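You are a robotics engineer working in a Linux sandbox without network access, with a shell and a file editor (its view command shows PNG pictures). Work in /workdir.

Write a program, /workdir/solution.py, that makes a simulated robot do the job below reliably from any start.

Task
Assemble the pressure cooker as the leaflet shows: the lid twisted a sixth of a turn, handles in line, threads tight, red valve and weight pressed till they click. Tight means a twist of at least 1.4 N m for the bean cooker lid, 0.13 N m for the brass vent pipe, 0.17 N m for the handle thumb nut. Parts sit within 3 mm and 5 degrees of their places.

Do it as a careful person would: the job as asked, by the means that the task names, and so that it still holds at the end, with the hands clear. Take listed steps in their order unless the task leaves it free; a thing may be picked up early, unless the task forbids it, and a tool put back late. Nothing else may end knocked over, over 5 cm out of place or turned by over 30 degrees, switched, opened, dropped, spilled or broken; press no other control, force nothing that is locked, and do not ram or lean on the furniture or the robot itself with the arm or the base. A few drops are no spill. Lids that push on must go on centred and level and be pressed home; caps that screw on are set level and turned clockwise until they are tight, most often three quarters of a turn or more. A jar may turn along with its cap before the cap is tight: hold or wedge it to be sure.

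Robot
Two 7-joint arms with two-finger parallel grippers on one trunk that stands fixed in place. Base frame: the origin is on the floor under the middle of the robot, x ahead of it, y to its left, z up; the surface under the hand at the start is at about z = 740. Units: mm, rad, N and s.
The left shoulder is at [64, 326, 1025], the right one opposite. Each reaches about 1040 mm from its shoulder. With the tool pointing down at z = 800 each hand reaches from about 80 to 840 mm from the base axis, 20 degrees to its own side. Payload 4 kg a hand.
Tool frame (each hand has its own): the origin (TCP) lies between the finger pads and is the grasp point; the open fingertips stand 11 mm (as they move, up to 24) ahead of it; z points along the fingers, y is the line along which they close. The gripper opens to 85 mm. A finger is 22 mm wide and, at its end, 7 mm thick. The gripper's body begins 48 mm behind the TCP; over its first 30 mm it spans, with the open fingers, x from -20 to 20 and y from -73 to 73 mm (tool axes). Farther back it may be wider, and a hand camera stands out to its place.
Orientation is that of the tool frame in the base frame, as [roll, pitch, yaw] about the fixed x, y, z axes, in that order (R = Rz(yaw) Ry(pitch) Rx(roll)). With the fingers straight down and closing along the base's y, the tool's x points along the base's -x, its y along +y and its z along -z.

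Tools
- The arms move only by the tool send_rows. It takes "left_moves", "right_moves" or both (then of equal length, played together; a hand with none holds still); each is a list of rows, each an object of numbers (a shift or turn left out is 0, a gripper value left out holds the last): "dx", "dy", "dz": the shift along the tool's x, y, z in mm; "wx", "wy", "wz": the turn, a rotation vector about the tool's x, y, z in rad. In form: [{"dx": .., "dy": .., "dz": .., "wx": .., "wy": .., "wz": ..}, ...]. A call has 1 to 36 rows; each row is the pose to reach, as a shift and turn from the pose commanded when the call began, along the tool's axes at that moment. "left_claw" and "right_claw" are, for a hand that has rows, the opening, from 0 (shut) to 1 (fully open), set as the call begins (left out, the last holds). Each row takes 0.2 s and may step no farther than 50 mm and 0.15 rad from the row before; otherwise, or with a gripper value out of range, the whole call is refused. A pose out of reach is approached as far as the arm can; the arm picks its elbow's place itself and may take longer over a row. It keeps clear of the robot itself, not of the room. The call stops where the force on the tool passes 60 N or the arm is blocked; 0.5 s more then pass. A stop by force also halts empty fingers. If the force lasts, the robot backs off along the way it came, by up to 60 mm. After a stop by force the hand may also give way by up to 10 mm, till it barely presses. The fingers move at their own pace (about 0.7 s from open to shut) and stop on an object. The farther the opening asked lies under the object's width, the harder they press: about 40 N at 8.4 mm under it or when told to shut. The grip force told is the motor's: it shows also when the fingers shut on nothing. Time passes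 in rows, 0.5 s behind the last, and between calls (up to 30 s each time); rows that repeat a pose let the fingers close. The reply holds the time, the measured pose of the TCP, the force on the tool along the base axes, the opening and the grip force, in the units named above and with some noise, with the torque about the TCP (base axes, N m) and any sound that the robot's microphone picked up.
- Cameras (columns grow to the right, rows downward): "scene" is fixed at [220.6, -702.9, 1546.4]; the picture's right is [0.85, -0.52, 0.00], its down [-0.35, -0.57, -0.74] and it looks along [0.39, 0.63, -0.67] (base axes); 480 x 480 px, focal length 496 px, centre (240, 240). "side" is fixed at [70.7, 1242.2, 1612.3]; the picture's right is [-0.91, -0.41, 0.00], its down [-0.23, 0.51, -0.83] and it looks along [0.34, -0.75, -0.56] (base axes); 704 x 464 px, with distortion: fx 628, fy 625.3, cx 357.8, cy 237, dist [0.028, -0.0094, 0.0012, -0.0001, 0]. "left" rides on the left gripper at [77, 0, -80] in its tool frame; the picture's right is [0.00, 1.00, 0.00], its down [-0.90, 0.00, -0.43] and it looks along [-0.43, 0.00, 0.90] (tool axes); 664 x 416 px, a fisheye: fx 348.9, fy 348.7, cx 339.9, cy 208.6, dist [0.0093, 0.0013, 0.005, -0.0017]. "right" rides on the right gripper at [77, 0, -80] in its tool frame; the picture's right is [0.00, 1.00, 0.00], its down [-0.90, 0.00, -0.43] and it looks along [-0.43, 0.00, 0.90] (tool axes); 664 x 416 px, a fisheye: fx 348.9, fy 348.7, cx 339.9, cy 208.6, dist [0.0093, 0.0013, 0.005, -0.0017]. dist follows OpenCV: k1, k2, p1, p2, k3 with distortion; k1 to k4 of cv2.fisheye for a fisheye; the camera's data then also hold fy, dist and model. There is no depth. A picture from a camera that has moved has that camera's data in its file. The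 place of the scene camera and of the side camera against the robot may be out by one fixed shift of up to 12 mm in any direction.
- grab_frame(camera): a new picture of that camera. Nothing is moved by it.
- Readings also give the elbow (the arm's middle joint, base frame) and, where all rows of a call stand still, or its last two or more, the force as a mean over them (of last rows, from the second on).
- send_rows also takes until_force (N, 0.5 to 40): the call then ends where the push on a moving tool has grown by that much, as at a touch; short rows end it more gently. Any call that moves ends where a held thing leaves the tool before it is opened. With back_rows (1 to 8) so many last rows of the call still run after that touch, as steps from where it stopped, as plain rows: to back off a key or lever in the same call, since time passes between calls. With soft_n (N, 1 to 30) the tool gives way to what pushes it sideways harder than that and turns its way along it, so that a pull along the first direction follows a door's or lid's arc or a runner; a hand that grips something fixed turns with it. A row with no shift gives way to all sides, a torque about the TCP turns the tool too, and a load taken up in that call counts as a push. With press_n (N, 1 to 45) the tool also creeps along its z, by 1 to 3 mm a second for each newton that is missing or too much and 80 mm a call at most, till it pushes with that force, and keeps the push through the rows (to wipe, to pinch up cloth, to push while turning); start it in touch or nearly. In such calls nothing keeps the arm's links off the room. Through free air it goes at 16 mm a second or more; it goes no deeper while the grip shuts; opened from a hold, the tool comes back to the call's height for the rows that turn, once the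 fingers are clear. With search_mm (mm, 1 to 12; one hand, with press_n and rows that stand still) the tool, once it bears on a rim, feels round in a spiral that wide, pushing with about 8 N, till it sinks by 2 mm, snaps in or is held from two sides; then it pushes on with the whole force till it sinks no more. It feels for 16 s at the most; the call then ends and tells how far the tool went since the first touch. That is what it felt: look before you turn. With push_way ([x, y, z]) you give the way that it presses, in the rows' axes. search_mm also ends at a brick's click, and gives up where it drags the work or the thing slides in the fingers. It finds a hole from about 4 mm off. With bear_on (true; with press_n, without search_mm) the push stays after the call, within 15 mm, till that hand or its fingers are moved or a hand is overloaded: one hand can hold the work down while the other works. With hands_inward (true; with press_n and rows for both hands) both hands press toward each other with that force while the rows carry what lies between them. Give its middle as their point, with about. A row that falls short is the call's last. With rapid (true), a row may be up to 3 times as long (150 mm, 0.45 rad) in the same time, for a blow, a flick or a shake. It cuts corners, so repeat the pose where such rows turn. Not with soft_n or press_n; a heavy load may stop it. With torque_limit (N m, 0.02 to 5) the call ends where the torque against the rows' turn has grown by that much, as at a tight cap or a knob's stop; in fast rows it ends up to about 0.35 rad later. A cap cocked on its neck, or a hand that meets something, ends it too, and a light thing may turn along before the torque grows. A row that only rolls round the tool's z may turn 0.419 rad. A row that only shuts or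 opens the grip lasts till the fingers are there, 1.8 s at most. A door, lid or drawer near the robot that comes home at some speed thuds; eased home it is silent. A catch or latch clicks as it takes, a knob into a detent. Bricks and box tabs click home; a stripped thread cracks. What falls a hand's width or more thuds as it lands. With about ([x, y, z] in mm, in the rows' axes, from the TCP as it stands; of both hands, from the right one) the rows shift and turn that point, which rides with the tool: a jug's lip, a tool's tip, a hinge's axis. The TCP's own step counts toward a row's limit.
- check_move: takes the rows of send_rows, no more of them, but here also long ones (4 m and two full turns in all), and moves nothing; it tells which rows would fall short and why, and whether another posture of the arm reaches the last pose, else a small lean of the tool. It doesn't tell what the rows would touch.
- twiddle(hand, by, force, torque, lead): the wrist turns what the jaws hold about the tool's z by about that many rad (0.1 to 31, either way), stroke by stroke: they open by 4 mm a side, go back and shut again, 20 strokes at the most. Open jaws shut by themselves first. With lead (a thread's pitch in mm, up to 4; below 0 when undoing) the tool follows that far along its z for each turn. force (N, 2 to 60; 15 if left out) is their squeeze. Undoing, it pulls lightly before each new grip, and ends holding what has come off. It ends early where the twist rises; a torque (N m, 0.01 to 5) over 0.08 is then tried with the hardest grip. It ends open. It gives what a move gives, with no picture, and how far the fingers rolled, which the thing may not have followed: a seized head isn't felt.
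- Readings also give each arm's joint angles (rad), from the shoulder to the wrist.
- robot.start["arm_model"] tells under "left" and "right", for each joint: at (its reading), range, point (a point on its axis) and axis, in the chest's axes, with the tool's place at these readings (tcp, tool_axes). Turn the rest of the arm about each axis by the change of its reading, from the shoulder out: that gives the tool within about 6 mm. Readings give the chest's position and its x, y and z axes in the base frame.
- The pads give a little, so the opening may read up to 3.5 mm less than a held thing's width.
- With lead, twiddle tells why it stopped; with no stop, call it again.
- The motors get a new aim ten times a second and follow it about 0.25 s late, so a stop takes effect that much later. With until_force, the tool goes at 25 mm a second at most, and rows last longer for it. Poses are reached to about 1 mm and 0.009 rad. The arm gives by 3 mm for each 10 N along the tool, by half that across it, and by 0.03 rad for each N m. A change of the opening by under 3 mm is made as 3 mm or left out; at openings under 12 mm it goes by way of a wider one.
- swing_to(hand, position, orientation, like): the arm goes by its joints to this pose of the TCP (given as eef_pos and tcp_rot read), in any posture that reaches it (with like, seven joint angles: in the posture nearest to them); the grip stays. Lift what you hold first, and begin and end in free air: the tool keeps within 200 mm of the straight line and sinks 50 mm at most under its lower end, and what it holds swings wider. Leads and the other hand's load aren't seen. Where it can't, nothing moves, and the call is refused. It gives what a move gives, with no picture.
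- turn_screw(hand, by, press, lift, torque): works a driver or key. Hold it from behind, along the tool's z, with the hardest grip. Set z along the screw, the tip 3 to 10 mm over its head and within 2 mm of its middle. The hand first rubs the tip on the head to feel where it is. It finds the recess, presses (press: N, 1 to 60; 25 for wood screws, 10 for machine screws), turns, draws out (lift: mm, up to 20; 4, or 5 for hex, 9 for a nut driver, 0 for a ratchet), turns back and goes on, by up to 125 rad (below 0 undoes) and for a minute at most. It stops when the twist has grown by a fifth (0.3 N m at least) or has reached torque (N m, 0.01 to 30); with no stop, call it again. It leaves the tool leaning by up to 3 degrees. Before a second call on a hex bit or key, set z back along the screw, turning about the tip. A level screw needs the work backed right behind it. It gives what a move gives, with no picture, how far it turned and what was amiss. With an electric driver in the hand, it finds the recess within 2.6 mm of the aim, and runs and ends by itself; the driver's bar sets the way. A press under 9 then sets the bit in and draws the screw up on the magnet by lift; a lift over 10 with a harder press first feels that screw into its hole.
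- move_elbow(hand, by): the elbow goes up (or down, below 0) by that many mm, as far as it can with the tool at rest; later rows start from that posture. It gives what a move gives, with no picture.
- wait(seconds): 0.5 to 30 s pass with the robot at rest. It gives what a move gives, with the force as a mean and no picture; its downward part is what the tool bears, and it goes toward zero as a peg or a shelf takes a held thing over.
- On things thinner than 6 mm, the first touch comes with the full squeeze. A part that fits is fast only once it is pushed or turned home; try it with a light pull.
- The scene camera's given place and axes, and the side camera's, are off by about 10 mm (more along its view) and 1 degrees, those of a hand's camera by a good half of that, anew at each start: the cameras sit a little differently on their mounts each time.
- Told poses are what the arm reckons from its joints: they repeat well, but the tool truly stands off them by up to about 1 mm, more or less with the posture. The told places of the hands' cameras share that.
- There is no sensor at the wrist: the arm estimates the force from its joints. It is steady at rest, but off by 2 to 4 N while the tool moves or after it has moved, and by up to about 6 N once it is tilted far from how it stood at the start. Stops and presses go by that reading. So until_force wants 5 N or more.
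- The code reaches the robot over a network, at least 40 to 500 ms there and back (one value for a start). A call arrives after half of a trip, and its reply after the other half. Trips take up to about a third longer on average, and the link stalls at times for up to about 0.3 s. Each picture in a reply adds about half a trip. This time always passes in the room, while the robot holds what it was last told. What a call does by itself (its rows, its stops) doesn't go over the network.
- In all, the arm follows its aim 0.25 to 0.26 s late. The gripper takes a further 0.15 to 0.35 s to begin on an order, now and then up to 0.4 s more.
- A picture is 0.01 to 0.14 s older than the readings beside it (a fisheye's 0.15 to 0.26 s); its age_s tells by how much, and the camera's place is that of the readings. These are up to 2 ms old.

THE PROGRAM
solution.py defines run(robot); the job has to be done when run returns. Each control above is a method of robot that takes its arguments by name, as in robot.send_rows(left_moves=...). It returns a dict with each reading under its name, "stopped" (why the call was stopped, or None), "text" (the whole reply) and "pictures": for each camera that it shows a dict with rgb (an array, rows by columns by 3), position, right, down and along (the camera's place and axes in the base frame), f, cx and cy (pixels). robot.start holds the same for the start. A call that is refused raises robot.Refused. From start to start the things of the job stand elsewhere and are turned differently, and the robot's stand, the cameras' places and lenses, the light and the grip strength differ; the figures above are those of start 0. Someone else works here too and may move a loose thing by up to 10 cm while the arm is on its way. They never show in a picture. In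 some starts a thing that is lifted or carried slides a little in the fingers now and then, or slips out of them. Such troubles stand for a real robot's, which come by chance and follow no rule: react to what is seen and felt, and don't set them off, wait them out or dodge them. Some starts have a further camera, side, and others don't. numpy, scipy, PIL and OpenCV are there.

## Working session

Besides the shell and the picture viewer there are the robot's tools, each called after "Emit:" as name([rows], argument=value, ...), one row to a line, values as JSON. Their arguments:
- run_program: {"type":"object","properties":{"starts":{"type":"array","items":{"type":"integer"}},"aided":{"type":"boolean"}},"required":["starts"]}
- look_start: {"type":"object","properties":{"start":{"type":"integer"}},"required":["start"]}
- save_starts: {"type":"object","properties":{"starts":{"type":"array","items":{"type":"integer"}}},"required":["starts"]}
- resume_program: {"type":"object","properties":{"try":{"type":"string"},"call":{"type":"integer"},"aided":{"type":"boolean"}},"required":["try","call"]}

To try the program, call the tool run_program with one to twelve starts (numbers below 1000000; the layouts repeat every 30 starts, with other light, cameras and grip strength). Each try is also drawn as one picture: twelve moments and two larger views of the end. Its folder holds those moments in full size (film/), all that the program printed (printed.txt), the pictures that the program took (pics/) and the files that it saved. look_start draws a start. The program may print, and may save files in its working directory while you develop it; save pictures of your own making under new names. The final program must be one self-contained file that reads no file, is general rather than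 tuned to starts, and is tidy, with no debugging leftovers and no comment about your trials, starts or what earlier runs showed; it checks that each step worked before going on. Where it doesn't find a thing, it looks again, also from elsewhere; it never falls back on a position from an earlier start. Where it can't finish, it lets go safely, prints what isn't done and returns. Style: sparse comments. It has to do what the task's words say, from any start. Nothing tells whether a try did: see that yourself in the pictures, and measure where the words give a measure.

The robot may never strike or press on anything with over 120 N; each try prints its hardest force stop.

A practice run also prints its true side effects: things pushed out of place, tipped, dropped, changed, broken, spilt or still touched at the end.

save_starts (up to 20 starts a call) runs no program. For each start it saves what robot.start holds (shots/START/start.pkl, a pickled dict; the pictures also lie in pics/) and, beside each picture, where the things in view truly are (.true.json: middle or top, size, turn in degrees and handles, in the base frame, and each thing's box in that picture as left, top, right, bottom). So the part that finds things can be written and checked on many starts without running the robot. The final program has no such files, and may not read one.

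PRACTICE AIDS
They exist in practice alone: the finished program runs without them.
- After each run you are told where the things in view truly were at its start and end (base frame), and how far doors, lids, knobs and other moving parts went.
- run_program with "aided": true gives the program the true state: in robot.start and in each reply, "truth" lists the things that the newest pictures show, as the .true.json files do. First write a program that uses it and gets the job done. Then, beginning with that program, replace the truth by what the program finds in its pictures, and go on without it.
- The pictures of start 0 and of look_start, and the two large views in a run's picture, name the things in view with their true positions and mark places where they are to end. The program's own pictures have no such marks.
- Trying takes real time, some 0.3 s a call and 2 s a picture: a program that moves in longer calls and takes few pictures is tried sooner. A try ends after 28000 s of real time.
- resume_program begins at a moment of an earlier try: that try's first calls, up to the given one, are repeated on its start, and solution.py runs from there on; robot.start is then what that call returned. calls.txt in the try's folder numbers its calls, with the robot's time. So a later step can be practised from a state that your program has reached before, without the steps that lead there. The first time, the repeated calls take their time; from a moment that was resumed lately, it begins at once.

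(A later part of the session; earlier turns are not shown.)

Emit:
run_program(starts=[194,196,198,199,201,202,203,204,205,206,207,208], aided=true)

```text
start 194: the program ran to its end; ended at 1833 s after 691 calls; force stops 0; side effects: none; picture: runs/059_start194/film.png
truly, at the start (base frame, mm): bean cooker pot middle [721.0, 109.0, 801.0], turned -83.0 degrees; cooker sealing ring middle [812.0, -334.0, 745.0], turned -70.0 degrees; cooker lid handle middle [535.0, 220.0, 749.0], turned -99.0 degrees; valve washer middle [550.0, -84.0, 759.0], turned -90.0 degrees; bean cooker lid middle [758.0, 506.0, 773.0], turned -178.0 degrees; handle thumb nut middle [516.0, -20.0, 756.0], turned -65.0 degrees; red safety valve middle [634.0, -149.0, 750.0], turned -122.0 degrees; brass vent pipe middle [511.0, 59.0, 749.0], turned -10.0 degrees; valve weight middle [567.0, -249.0, 766.0], turned -59.0 degrees; valve board middle [550.0, -139.0, 753.0], turned -90.0 degrees
truly, at the end (base frame, mm): bean cooker pot middle [605.0, 45.0, 801.0], turned -118.0 degrees; cooker sealing ring middle [638.0, 110.0, 862.0], turned -36.0 degrees; cooker lid handle middle [566.0, -25.0, 900.0], turned -118.0 degrees; valve washer middle [638.0, 109.0, 899.0], turned -52.0 degrees; bean cooker lid middle [624.0, 83.0, 888.0], turned -118.0 degrees; handle thumb nut middle [602.0, 43.0, 915.0], turned -69.0 degrees; red safety valve middle [664.0, 157.0, 897.0], turned -88.0 degrees; brass vent pipe middle [638.0, 109.0, 918.0], turned -5.0 degrees; valve weight middle [638.0, 109.0, 930.0], turned -1.0 degrees
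#691 The cooker is assembled.
cpu 118 lid 1/-0/0 han 1/0 nut 1/1 val 1/0 was 1/1 pip 1/1 wei 1/0

start 196: the program ran to its end; ended at 1648 s after 654 calls; force stops 0; side effects: none; picture: runs/059_start196/film.png
truly, at the start (base frame, mm): bean cooker pot middle [650.0, -32.0, 801.0], turned -90.0 degrees; cooker sealing ring middle [775.0, -358.0, 745.0], turned 168.0 degrees; cooker lid handle middle [540.0, 302.0, 749.0], turned 130.0 degrees; valve washer middle [509.0, -211.0, 759.0], turned -88.0 degrees; bean cooker lid middle [789.0, 418.0, 773.0], turned 12.0 degrees; handle thumb nut middle [723.0, -267.0, 752.0], turned -113.0 degrees; red safety valve middle [603.0, 182.0, 750.0], turned 132.0 degrees; brass vent pipe middle [717.0, -363.0, 749.0], turned 108.0 degrees; valve weight middle [602.0, -240.0, 756.0], turned -74.0 degrees; valve board middle [511.0, -266.0, 753.0], turned -88.0 degrees
truly, at the end (base frame, mm): bean cooker pot middle [571.0, 23.0, 801.0], turned -89.0 degrees; cooker sealing ring middle [571.0, 94.0, 862.0], turned -135.0 degrees; cooker lid handle middle [574.0, -58.0, 900.0], turned -89.0 degrees; valve washer middle [570.0, 95.0, 899.0], turned 9.0 degrees; bean cooker lid middle [570.0, 66.0, 888.0], turned -89.0 degrees; handle thumb nut middle [571.0, 20.0, 915.0], turned -15.0 degrees; red safety valve middle [569.0, 150.0, 897.0], turned -9.0 degrees; brass vent pipe middle [570.0, 95.0, 918.0], turned -83.0 degrees; valve weight middle [570.0, 95.0, 930.0], turned -37.0 degrees; valve board middle [511.0, -266.0, 753.0], turned -88.0 degrees
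#654 The cooker is assembled.
cpu 107 lid 1/-0/0 han 2/0 nut 0/1 val 0/0 was 1/1 pip 1/1 wei 1/0

start 198: the program ran to its end; ended at 2097 s after 840 calls; force stops 0; side effects: none; picture: runs/059_start198/film.png
truly, at the start (base frame, mm): bean cooker pot middle [693.0, -136.0, 801.0], turned -84.0 degrees; cooker sealing ring middle [814.0, -526.0, 745.0], turned 16.0 degrees; cooker lid handle middle [523.0, 132.0, 749.0], turned -103.0 degrees; valve washer middle [495.0, -267.0, 759.0], turned -88.0 degrees; bean cooker lid middle [722.0, 290.0, 773.0], turned 6.0 degrees; handle thumb nut middle [495.0, -57.0, 746.0], turned -32.0 degrees; red safety valve middle [570.0, -380.0, 750.0], turned -22.0 degrees; brass vent pipe middle [452.0, -298.0, 752.0], turned 176.0 degrees; valve weight middle [779.0, -555.0, 756.0], turned 146.0 degrees; valve board middle [497.0, -322.0, 753.0], turned -88.0 degrees
truly, at the end (base frame, mm): bean cooker pot middle [590.0, -50.0, 801.0], turned -82.0 degrees; cooker sealing ring middle [580.0, 21.0, 862.0], turned 55.0 degrees; cooker lid handle middle [603.0, -128.0, 900.0], turned -81.0 degrees; valve washer middle [580.0, 21.0, 899.0], turned -64.0 degrees; bean cooker lid middle [585.0, -8.0, 888.0], turned -81.0 degrees; handle thumb nut middle [592.0, -53.0, 915.0], turned 97.0 degrees; red safety valve middle [571.0, 75.0, 897.0], turned -68.0 degrees; brass vent pipe middle [580.0, 21.0, 918.0], turned 151.0 degrees; valve weight middle [580.0, 21.0, 930.0], turned -160.0 degrees; valve board middle [497.0, -322.0, 753.0], turned -88.0 degrees
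#86 the right arm row 5 (right hand): the held thing left the tool.
#202 the left arm row 7 (left hand): the held thing left the tool.
#229 the left arm row 6 (left hand): the held thing left the tool.
#257 the left arm row 9 (left hand): the held thing left the tool.
#569 the right arm row 10 (right hand): the held thing left the tool.
#840 The cooker is assembled.
cpu 183 lid 0/-0/1 han 2/0 nut 0/1 val 1/0 was 1/1 pip 1/1 wei 1/0

start 199: the program ran to its end; ended at 1616 s after 665 calls; force stops 0; side effects: none; picture: runs/059_start199/film.png
truly, at the start (base frame, mm): bean cooker pot middle [707.0, 14.0, 801.0], turned -97.0 degrees; cooker sealing ring middle [719.0, -416.0, 745.0], turned -174.0 degrees; cooker lid handle middle [488.0, 107.0, 749.0], turned -85.0 degrees; valve washer middle [514.0, -121.0, 759.0], turned -92.0 degrees; bean cooker lid middle [692.0, 422.0, 773.0], turned 130.0 degrees; handle thumb nut middle [798.0, -255.0, 746.0], turned -38.0 degrees; red safety valve middle [492.0, -181.0, 760.0], turned -72.0 degrees; brass vent pipe middle [760.0, -301.0, 749.0], turned 69.0 degrees; valve weight middle [459.0, -95.0, 756.0], turned -172.0 degrees; valve board middle [513.0, -176.0, 753.0], turned -92.0 degrees
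truly, at the end (base frame, mm): bean cooker pot middle [595.0, 8.0, 801.0], turned -66.0 degrees; cooker sealing ring middle [565.0, 73.0, 862.0], turned -133.0 degrees; cooker lid handle middle [627.0, -65.0, 900.0], turned -66.0 degrees; valve washer middle [565.0, 73.0, 899.0], turned -78.0 degrees; bean cooker lid middle [578.0, 47.0, 888.0], turned -66.0 degrees; handle thumb nut middle [596.0, 5.0, 915.0], turned 3.0 degrees; red safety valve middle [543.0, 124.0, 897.0], turned -45.0 degrees; brass vent pipe middle [566.0, 73.0, 918.0], turned -65.0 degrees; valve weight middle [566.0, 73.0, 930.0], turned -128.0 degrees; valve board middle [513.0, -176.0, 753.0], turned -92.0 degrees
#665 The cooker is assembled.
cpu 101 lid 0/-0/0 han 1/0 nut 1/1 val 1/0 was 1/1 pip 1/1 wei 1/0

start 201: the program ran to its end; ended at 1606 s after 594 calls; force stops 0; side effects: none; picture: runs/059_start201/film.png
truly, at the start (base frame, mm): bean cooker pot middle [638.0, -69.0, 801.0], turned -78.0 degrees; cooker sealing ring middle [700.0, -444.0, 745.0], turned 39.0 degrees; cooker lid handle middle [436.0, 142.0, 749.0], turned -88.0 degrees; valve washer middle [445.0, -286.0, 759.0], turned -85.0 degrees; bean cooker lid middle [617.0, 315.0, 773.0], turned 102.0 degrees; handle thumb nut middle [570.0, -342.0, 746.0], turned -37.0 degrees; red safety valve middle [619.0, -306.0, 750.0], turned -86.0 degrees; brass vent pipe middle [473.0, -490.0, 749.0], turned 175.0 degrees; valve weight middle [411.0, -27.0, 756.0], turned -64.0 degrees; valve board middle [450.0, -341.0, 753.0], turned -85.0 degrees
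truly, at the end (base frame, mm): bean cooker pot middle [597.0, -40.0, 801.0], turned -76.0 degrees; cooker sealing ring middle [579.0, 30.0, 862.0], turned 81.0 degrees; cooker lid handle middle [616.0, -118.0, 900.0], turned -76.0 degrees; valve washer middle [579.0, 29.0, 899.0], turned -130.0 degrees; bean cooker lid middle [587.0, 1.0, 888.0], turned -76.0 degrees; handle thumb nut middle [598.0, -43.0, 915.0], turned -10.0 degrees; red safety valve middle [566.0, 83.0, 897.0], turned -42.0 degrees; brass vent pipe middle [580.0, 30.0, 918.0], turned 171.0 degrees; valve weight middle [580.0, 30.0, 930.0], turned -101.0 degrees; valve board middle [450.0, -341.0, 753.0], turned -85.0 degrees
#594 The cooker is assembled.
cpu 89 lid 0/-0/0 han 1/0 nut 1/1 val 1/0 was 1/1 pip 1/1 wei 1/0

start 202: the program ran to its end; ended at 1692 s after 688 calls; force stops 0; side effects: none; picture: runs/059_start202/film.png
truly, at the start (base frame, mm): bean cooker pot middle [650.0, -82.0, 801.0], turned -90.0 degrees; cooker sealing ring middle [755.0, -422.0, 745.0], turned -104.0 degrees; cooker lid handle middle [480.0, 121.0, 749.0], turned -81.0 degrees; valve washer middle [513.0, -209.0, 759.0], turned -90.0 degrees; bean cooker lid middle [714.0, 279.0, 773.0], turned -66.0 degrees; handle thumb nut middle [596.0, -512.0, 746.0], turned 0.0 degrees; red safety valve middle [510.0, -44.0, 750.0], turned -72.0 degrees; brass vent pipe middle [777.0, -186.0, 749.0], turned 5.0 degrees; valve weight middle [745.0, -267.0, 756.0], turned 110.0 degrees; valve board middle [513.0, -264.0, 753.0], turned -90.0 degrees
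truly, at the end (base frame, mm): bean cooker pot middle [586.0, -49.0, 801.0], turned -71.0 degrees; cooker sealing ring middle [563.0, 17.0, 862.0], turned -58.0 degrees; cooker lid handle middle [610.0, -125.0, 900.0], turned -72.0 degrees; valve washer middle [564.0, 18.0, 899.0], turned -31.0 degrees; bean cooker lid middle [572.0, -9.0, 888.0], turned -72.0 degrees; handle thumb nut middle [587.0, -53.0, 915.0], turned 45.0 degrees; red safety valve middle [546.0, 71.0, 897.0], turned -77.0 degrees; brass vent pipe middle [563.0, 18.0, 918.0], turned -65.0 degrees; valve weight middle [563.0, 18.0, 930.0], turned 116.0 degrees; valve board middle [513.0, -264.0, 753.0], turned -90.0 degrees
#688 The cooker is assembled.
cpu 124 lid 0/-0/-1 han 1/0 nut 1/1 val 0/0 was 1/1 pip 1/1 wei 1/0

start 203: the program ran to its end; ended at 1781 s after 734 calls; force stops 0; side effects: none; picture: runs/059_start203/film.png
truly, at the start (base frame, mm): bean cooker pot middle [696.0, 11.0, 801.0], turned -92.0 degrees; cooker sealing ring middle [673.0, -378.0, 745.0], turned 98.0 degrees; cooker lid handle middle [516.0, 131.0, 749.0], turned -97.0 degrees; valve washer middle [504.0, -92.0, 759.0], turned -91.0 degrees; bean cooker lid middle [711.0, 362.0, 773.0], turned 177.0 degrees; handle thumb nut middle [606.0, -209.0, 746.0], turned 16.0 degrees; red safety valve middle [444.0, 157.0, 750.0], turned -37.0 degrees; brass vent pipe middle [637.0, -391.0, 749.0], turned 49.0 degrees; valve weight middle [483.0, -307.0, 756.0], turned -79.0 degrees; valve board middle [503.0, -147.0, 753.0], turned -91.0 degrees
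truly, at the end (base frame, mm): bean cooker pot middle [570.0, 56.0, 801.0], turned -72.0 degrees; cooker sealing ring middle [547.0, 124.0, 862.0], turned 157.0 degrees; cooker lid handle middle [595.0, -20.0, 900.0], turned -72.0 degrees; valve washer middle [548.0, 123.0, 899.0], turned -20.0 degrees; bean cooker lid middle [557.0, 96.0, 888.0], turned -72.0 degrees; handle thumb nut middle [571.0, 52.0, 915.0], turned 26.0 degrees; red safety valve middle [530.0, 176.0, 897.0], turned -90.0 degrees; brass vent pipe middle [548.0, 124.0, 918.0], turned -166.0 degrees; valve weight middle [548.0, 124.0, 930.0], turned -115.0 degrees
#132 the right arm row 5 (right hand): the held thing left the tool.
#151 the jaws missed the ring.
#546 the right arm row 10 (right hand): the held thing left the tool.
#734 The cooker is assembled.
cpu 109 lid 0/-0/0 han 1/0 nut 0/1 val 1/0 was 1/1 pip 0/1 wei 0/0

start 204: the program ran to its end; ended at 1523 s after 591 calls; force stops 0; side effects: none; picture: runs/059_start204/film.png
truly, at the start (base frame, mm): bean cooker pot middle [650.0, -132.0, 801.0], turned -90.0 degrees; cooker sealing ring middle [702.0, -467.0, 745.0], turned 7.0 degrees; cooker lid handle middle [479.0, 52.0, 749.0], turned -95.0 degrees; valve washer middle [491.0, -280.0, 759.0], turned -88.0 degrees; bean cooker lid middle [667.0, 218.0, 773.0], turned -103.0 degrees; handle thumb nut middle [838.0, -357.0, 746.0], turned 133.0 degrees; red safety valve middle [668.0, -416.0, 750.0], turned 25.0 degrees; brass vent pipe middle [639.0, -512.0, 750.0], turned 43.0 degrees; valve weight middle [629.0, -356.0, 756.0], turned -43.0 degrees; valve board middle [493.0, -335.0, 753.0], turned -88.0 degrees
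truly, at the end (base frame, mm): bean cooker pot middle [572.0, -61.0, 801.0], turned -73.0 degrees; cooker sealing ring middle [552.0, 7.0, 862.0], turned 54.0 degrees; cooker lid handle middle [595.0, -137.0, 900.0], turned -73.0 degrees; valve washer middle [552.0, 8.0, 899.0], turned -55.0 degrees; bean cooker lid middle [560.0, -20.0, 888.0], turned -73.0 degrees; handle thumb nut middle [573.0, -64.0, 915.0], turned -178.0 degrees; red safety valve middle [536.0, 60.0, 897.0], turned 59.0 degrees; brass vent pipe middle [552.0, 7.0, 918.0], turned -155.0 degrees; valve weight middle [552.0, 7.0, 930.0], turned -11.0 degrees; valve board middle [493.0, -335.0, 753.0], turned -88.0 degrees
#591 The cooker is assembled.
cpu 88 lid 1/-0/0 han 1/0 nut 0/1 val 1/0 was 1/1 pip 1/1 wei 1/0

start 205: the program ran to its end; ended at 1821 s after 704 calls; force stops 0; side effects: none; picture: runs/059_start205/film.png
truly, at the start (base frame, mm): bean cooker pot middle [657.0, 59.0, 801.0], turned -108.0 degrees; cooker sealing ring middle [678.0, -289.0, 745.0], turned -79.0 degrees; cooker lid handle middle [427.0, 217.0, 749.0], turned -89.0 degrees; valve washer middle [442.0, -134.0, 759.0], turned -85.0 degrees; bean cooker lid middle [632.0, 469.0, 773.0], turned 116.0 degrees; handle thumb nut middle [535.0, -283.0, 746.0], turned -129.0 degrees; red safety valve middle [735.0, -272.0, 750.0], turned -173.0 degrees; brass vent pipe middle [759.0, -201.0, 749.0], turned 28.0 degrees; valve weight middle [629.0, -312.0, 756.0], turned -76.0 degrees; valve board middle [447.0, -189.0, 753.0], turned -85.0 degrees
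truly, at the end (base frame, mm): bean cooker pot middle [542.0, -4.0, 801.0], turned -92.0 degrees; cooker sealing ring middle [544.0, 66.0, 862.0], turned -55.0 degrees; cooker lid handle middle [540.0, -84.0, 900.0], turned -91.0 degrees; valve washer middle [544.0, 67.0, 899.0], turned 7.0 degrees; bean cooker lid middle [544.0, 38.0, 888.0], turned -92.0 degrees; handle thumb nut middle [542.0, -8.0, 915.0], turned 143.0 degrees; red safety valve middle [546.0, 122.0, 897.0], turned 55.0 degrees; brass vent pipe middle [544.0, 67.0, 918.0], turned 64.0 degrees; valve weight middle [544.0, 67.0, 930.0], turned -38.0 degrees; valve board middle [447.0, -189.0, 753.0], turned -85.0 degrees
#269 the right arm row 12 (right hand): the held thing left the tool.
#399 the right arm row 10 (right hand): the held thing left the tool.
#704 The cooker is assembled.
cpu 103 lid 1/-0/0 han 1/0 nut 0/1 val 1/0 was 1/1 pip 1/1 wei 1/0

start 206: the program ran to its end; ended at 1709 s after 642 calls; force stops 0; side effects: none; picture: runs/059_start206/film.png
truly, at the start (base frame, mm): bean cooker pot middle [612.0, -44.0, 801.0], turned -90.0 degrees; cooker sealing ring middle [633.0, -357.0, 745.0], turned -99.0 degrees; cooker lid handle middle [439.0, 172.0, 749.0], turned -102.0 degrees; valve washer middle [449.0, -219.0, 759.0], turned -89.0 degrees; bean cooker lid middle [660.0, 352.0, 773.0], turned 169.0 degrees; handle thumb nut middle [430.0, -33.0, 746.0], turned 156.0 degrees; red safety valve middle [689.0, -357.0, 750.0], turned -153.0 degrees; brass vent pipe middle [612.0, -273.0, 759.0], turned 102.0 degrees; valve weight middle [561.0, -414.0, 766.0], turned -122.0 degrees; valve board middle [450.0, -274.0, 753.0], turned -89.0 degrees
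truly, at the end (base frame, mm): bean cooker pot middle [588.0, -1.0, 801.0], turned -74.0 degrees; cooker sealing ring middle [569.0, 68.0, 862.0], turned -66.0 degrees; cooker lid handle middle [610.0, -78.0, 900.0], turned -74.0 degrees; valve washer middle [569.0, 68.0, 899.0], turned -38.0 degrees; bean cooker lid middle [576.0, 40.0, 888.0], turned -74.0 degrees; handle thumb nut middle [589.0, -4.0, 915.0], turned 175.0 degrees; red safety valve middle [553.0, 121.0, 897.0], turned 135.0 degrees; brass vent pipe middle [568.0, 68.0, 918.0], turned -93.0 degrees; valve weight middle [568.0, 68.0, 930.0], turned -90.0 degrees; valve board middle [450.0, -274.0, 753.0], turned -89.0 degrees
#282 the jaws missed the nut.
#642 The cooker is assembled.
cpu 105 lid 0/-0/0 han 0/0 nut 0/1 val 0/0 was 1/1 pip 0/1 wei 0/0

start 207: the program ran to its end; ended at 1799 s after 662 calls; force stops 0; side effects: none; picture: runs/059_start207/film.png
truly, at the start (base frame, mm): bean cooker pot middle [672.0, -84.0, 801.0], turned -86.0 degrees; cooker sealing ring middle [720.0, -430.0, 745.0], turned -79.0 degrees; cooker lid handle middle [508.0, 57.0, 749.0], turned -94.0 degrees; valve washer middle [491.0, -230.0, 759.0], turned -89.0 degrees; bean cooker lid middle [662.0, 293.0, 773.0], turned -180.0 degrees; handle thumb nut middle [528.0, -477.0, 746.0], turned -131.0 degrees; red safety valve middle [448.0, -8.0, 750.0], turned 76.0 degrees; brass vent pipe middle [706.0, -410.0, 749.0], turned -25.0 degrees; valve weight middle [766.0, -463.0, 756.0], turned 16.0 degrees; valve board middle [492.0, -285.0, 753.0], turned -89.0 degrees
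truly, at the end (base frame, mm): bean cooker pot middle [593.0, -38.0, 801.0], turned -82.0 degrees; cooker sealing ring middle [582.0, 33.0, 862.0], turned -27.0 degrees; cooker lid handle middle [603.0, -118.0, 900.0], turned -82.0 degrees; valve washer middle [583.0, 33.0, 899.0], turned -83.0 degrees; bean cooker lid middle [587.0, 4.0, 888.0], turned -82.0 degrees; handle thumb nut middle [593.0, -42.0, 915.0], turned -95.0 degrees; red safety valve middle [576.0, 87.0, 897.0], turned 116.0 degrees; brass vent pipe middle [583.0, 33.0, 918.0], turned -115.0 degrees; valve weight middle [583.0, 33.0, 930.0], turned 60.0 degrees; valve board middle [492.0, -285.0, 753.0], turned -89.0 degrees
#491 the right arm row 20 (right hand): the held thing left the tool.
#662 The cooker is assembled.
cpu 103 lid 0/-0/0 han 1/0 nut 1/1 val 1/0 was 0/1 pip 0/1 wei 0/0

start 208: the program ran to its end; ended at 985 s after 486 calls; force stops 0; side effects: none; picture: runs/059_start208/film.png
truly, at the start (base frame, mm): bean cooker pot middle [641.0, 3.0, 801.0], turned -89.0 degrees; cooker sealing ring middle [662.0, -308.0, 745.0], turned -89.0 degrees; cooker lid handle middle [443.0, 227.0, 749.0], turned -62.0 degrees; valve washer middle [465.0, -145.0, 759.0], turned -90.0 degrees; bean cooker lid middle [634.0, 402.0, 773.0], turned 96.0 degrees; handle thumb nut middle [553.0, -381.0, 746.0], turned -29.0 degrees; red safety valve middle [410.0, -191.0, 750.0], turned 163.0 degrees; brass vent pipe middle [736.0, -304.0, 749.0], turned -54.0 degrees; valve weight middle [606.0, -263.0, 756.0], turned -5.0 degrees; valve board middle [465.0, -200.0, 753.0], turned -90.0 degrees
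truly, at the end (base frame, mm): bean cooker pot middle [559.0, -8.0, 801.0], turned -86.0 degrees; cooker sealing ring middle [554.0, 63.0, 862.0], turned -18.0 degrees; cooker lid handle middle [569.0, 252.0, 755.0], turned 23.0 degrees; valve washer middle [465.0, -145.0, 759.0], turned -90.0 degrees; bean cooker lid middle [557.0, 34.0, 888.0], turned -86.0 degrees; handle thumb nut middle [553.0, -381.0, 746.0], turned -29.0 degrees; red safety valve middle [410.0, -191.0, 750.0], turned 163.0 degrees; brass vent pipe middle [730.0, -300.0, 749.0], turned -56.0 degrees; valve weight middle [605.0, -264.0, 756.0], turned -3.0 degrees; valve board middle [465.0, -200.0, 753.0], turned -90.0 degrees
#94 the right arm row 4 (right hand): the held thing left the tool.
#121 the right arm row 5 (right hand): the held thing left the tool.
#313 the handle did not go on.
#340 the left arm row 4 (left hand): the held thing left the tool.
#366 the jaws missed the handle.
#387 the jaws missed the handle.
#407 the jaws missed the handle.
#428 the jaws missed the handle.
#448 the jaws missed the handle.
#479 the jaws missed the handle.
#486 Not done: the handle, the nut, the valve, the washer, the pipe, the weight, taking the hands away.
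cpu 86 lid 1/-0/0 han 242/-145 nut 369/-168 val 340/-146 was 227/-139 pip 403/-168 wei 331/-174
```

```bash
cd /workdir; W=200 S=1 dev/L 059 208 195 390 | grep -v -e wrench | head -50; W=170 dev/L 059 208 236 262
```

```text
   load [-0.6  0.3 67.3] yaw -90.2 tilt 179.6 err [ 0.5 -0.5  0. ] 0.1 [#196 t407.3]
   feel -> 1.0 [#200 t413.6]
   examine lid: [563.8  61.7 857.3] yaw -28.8 tilt 0.0 err [ 0.2 -0.4  0.3] 0.2 [#209 t429.1]
   closed 60.0 pot err [-0.1  0.5  0.4] 0.2
== twist_lid  [#209 t429.1]
   examine lid: [555.4  63.9 856. ] yaw -86.9 tilt 0.0 err [-0. -0.  1.] 0.1 [#252 t512.2]
   closed 0.1 pot err [0.6 0.9 0.5] -0.0
== mount handle [#252 t512.2]
   miss handle inf -152.5
   miss handle inf -152.5
== insert handle [#252 t512.2]
   examine handle: [407.2 294.9 740.1] yaw -62.3 tilt 0.0 err [0.1 0.3 0.1] -0.3 [#258 t525.2]
   grip handle left [421.1 268.3 766.2] yaw -62.3 tilt 180.0 w29.8 o45.8 final True gap 30.0 held [-29.8  -0.   26.6] yaw 0.0 tilt 179.9 [#264 t535.7]
   load [-29.6   0.1  26. ] yaw -0.1 tilt 179.8 err [ 0.1 -0.   0.9] -0.2 [#266 t537.6]
   examine lid: [555.3  63.9 855.8] yaw -86.8 tilt 0.0 err [-0.1 -0.   0.8] 0.2 [#273 t552.9]
   load [-31.8  -0.   19.6] yaw 0.1 tilt 166.0 err [ 0.4  1.1 19.8] -0.1 [#276 t561.1]
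   load [-30.   -0.1  18.3] yaw 0.2 tilt 164.9 err [ 0.6 -0.   2.5] -0.1 [#278 t563.1]
   feel -> 5.3 [#283 t573.2]
Setback: the handle did not go on.
== recover  [#313 t614.6]
== put left [#315 t618.1]
== mount handle [#325 t639.7]
   miss handle inf -151.6
   miss handle inf -151.6
== insert handle [#325 t639.7]
   examine handle: [489.  247.1 739.9] yaw 29.9 tilt 0.0 err [ 0.2  0.3 -0.1] -0.1 [#331 t653.3]
   grip handle left [515.  262.  766.1] yaw 29.9 tilt 180.0 w29.8 o45.8 final True gap 30.0 held [-29.6  -0.   26.2] yaw -0.0 tilt 179.7 [#337 t664.5]
   load [-29.1   0.   25.3] yaw -0.1 tilt 179.7 err [-0.  -0.3  1.3] 0.0 [#339 t666.5]
Setback: the left arm was stopped: row 4: the held thing left the tool; the commanded pose is now the measured one.
== recover  [#340 t668.1]
== mount handle [#347 t678.5]
   miss handle inf -151.6
   miss handle inf -151.6
== insert handle [#347 t678.5]
   examine handle: NONE leads ['[637.1 290.7 741.4] yaw -156.5 tilt 0.0', '[495.7 233.4 748.6] yaw 23.5 tilt 13.9'] guess [489.5 247.6 740. ] yaw 30.0 tilt 0.0 true c[564.0, 265.0, 755.0] s[187.0, 30.
   examine handle: [497.  232.  750.3] yaw 23.4 tilt 8.0 err [ 2.9 -1.9  4.3] -0.6 [#359 t708.6]
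Setback: the jaws missed the handle.
== recover  [#366 t722.8]
== mount handle [#373 t734.3]
   miss handle inf -141.3
   miss handle inf -141.3
== insert handle [#373 t734.3]
   examine handle: [497.5 229.7 749.9] yaw 23.5 tilt 8.0 err [ 2.4 -1.2  3.9] -0.5 [#379 t748.5]
Setback: the jaws missed the handle.
== recover  [#387 t767.5]
  #236 482.3 send l  p[565.2,-9.9,908.5] F[6.1,-1.7,5.2] M[0.59,0.48,0.92] g22.2/40.1 
  #237 484.1 send l  p[564.3,-10.0,908.6] F[9.7,-5.9,5.1] M[0.74,0.16,1.29] g22.6/39.9 
  #238 485.9 send l  p[562.2,-8.7,908.4] F[13.3,-4.1,2.1] M[0.35,0.05,1.31] g24.6/39.3 
  #239 488.0 send l {'claw': 0.68} p[554.0,-9.3,902.8] F[0.4,-0.5,2.7] M[0.08,0.2,0.09] g58.9/0.4 
  #240 488.9 send l  p[554.1,-9.4,902.8] F[0.5,-0.7,2.9] M[0.05,0.19,0.09] g58.9/0.4 
  #241 490.6 send r {'claw': 0.61} p[567.2,-157.3,844.4] F[0.1,0.1,0.1] M[-0.16,-0.02,0.07] g52.6/0.2 
  #242 491.5 send r  p[567.1,-157.4,844.2] F[0.1,0.1,0.1] M[-0.17,-0.02,0.07] g52.6/0.1 
  #243 493.7 send l  p[553.9,-9.1,961.3] F[0.1,-1.2,0.0] M[0.15,0.03,-0.09] g58.5/0.1 
  #244 495.9 send r  p[568.2,-159.8,903.9] F[0.0,0.1,-0.8] M[0.12,0.06,0.0] g52.6/0.1 
  #245 499.9 send r  p[424.9,-457.8,1080.7] F[0.6,0.0,-0.5] M[0.04,0.13,-0.07] g52.6/0.1 
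  #246 500.8 swin r  p[429.8,-460.1,1080.4] F[-1.3,-0.1,-2.0] M[-0.22,-0.15,-0.11] g52.6/0.0 
  #247 503.7 send l {'claw': 1.0} p[565.2,-8.1,1016.4] F[-0.3,-1.0,-1.2] M[0.15,-0.01,0.13] g85.0/0.2 
  #248 look left
  #249 508.1 send l {'claw': 1.0} p[565.8,-9.0,1017.7] F[1.1,-1.6,-1.1] M[0.26,0.15,0.1] g85.0/0.1 
  #250 look left
  #251 512.2 send l {'claw': 1.0} p[565.5,-9.0,1018.0] F[0.3,-1.8,-0.9] M[0.23,0.01,-0.06] g85.0/0.0 
  #252 look left
   examine lid: [555.4  63.9 856. ] yaw -86.9 tilt 0.0 err [-0. -0.  1.] 0.1 [#252 t512.2]
   closed 0.1 pot err [0.6 0.9 0.5] -0.0
== mount handle [#252 t512.2]
   miss handle inf -152.5
   miss handle inf -152.5
== insert handle [#252 t512.2]
  #253 516.9 send l {'claw': 1.0} p[441.9,228.7,904.8] F[0.3,-2.8,-0.1] M[0.33,0.02,0.0] g85.0/0.0 
  #254 look left
  #255 521.0 send l {'claw': 1.0} p[442.1,227.9,903.3] F[0.8,-1.1,-0.8] M[0.13,0.05,0.07] g85.0/0.1 
  #256 look left
  #257 525.2 send l {'claw': 1.0} p[441.8,228.8,903.1] F[-0.4,-1.2,-1.3] M[0.1,-0.08,-0.09] g85.0/0.0 
  #258 look left
   examine handle: [407.2 294.9 740.1] yaw -62.3 tilt 0.0 err [0.1 0.3 0.1] -0.3 [#258 t525.2]
  #259 528.9 send l {'claw': 0.54} p[421.1,267.8,811.0] F[0.0,-1.8,0.2] M[0.22,0.04,0.11] g46.4/0.1 
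  #260 look left
  #261 530.4 send l  p[420.6,268.4,791.1] F[0.6,-1.5,-0.3] M[0.21,0.03,0.16] g46.4/0.1 
  #262 532.8 send l {'until_force': 9} p[420.4,268.6,766.6] F[0.8,-1.6,0.1] M[0.28,0.06,0.08] g46.4/0.0 
```

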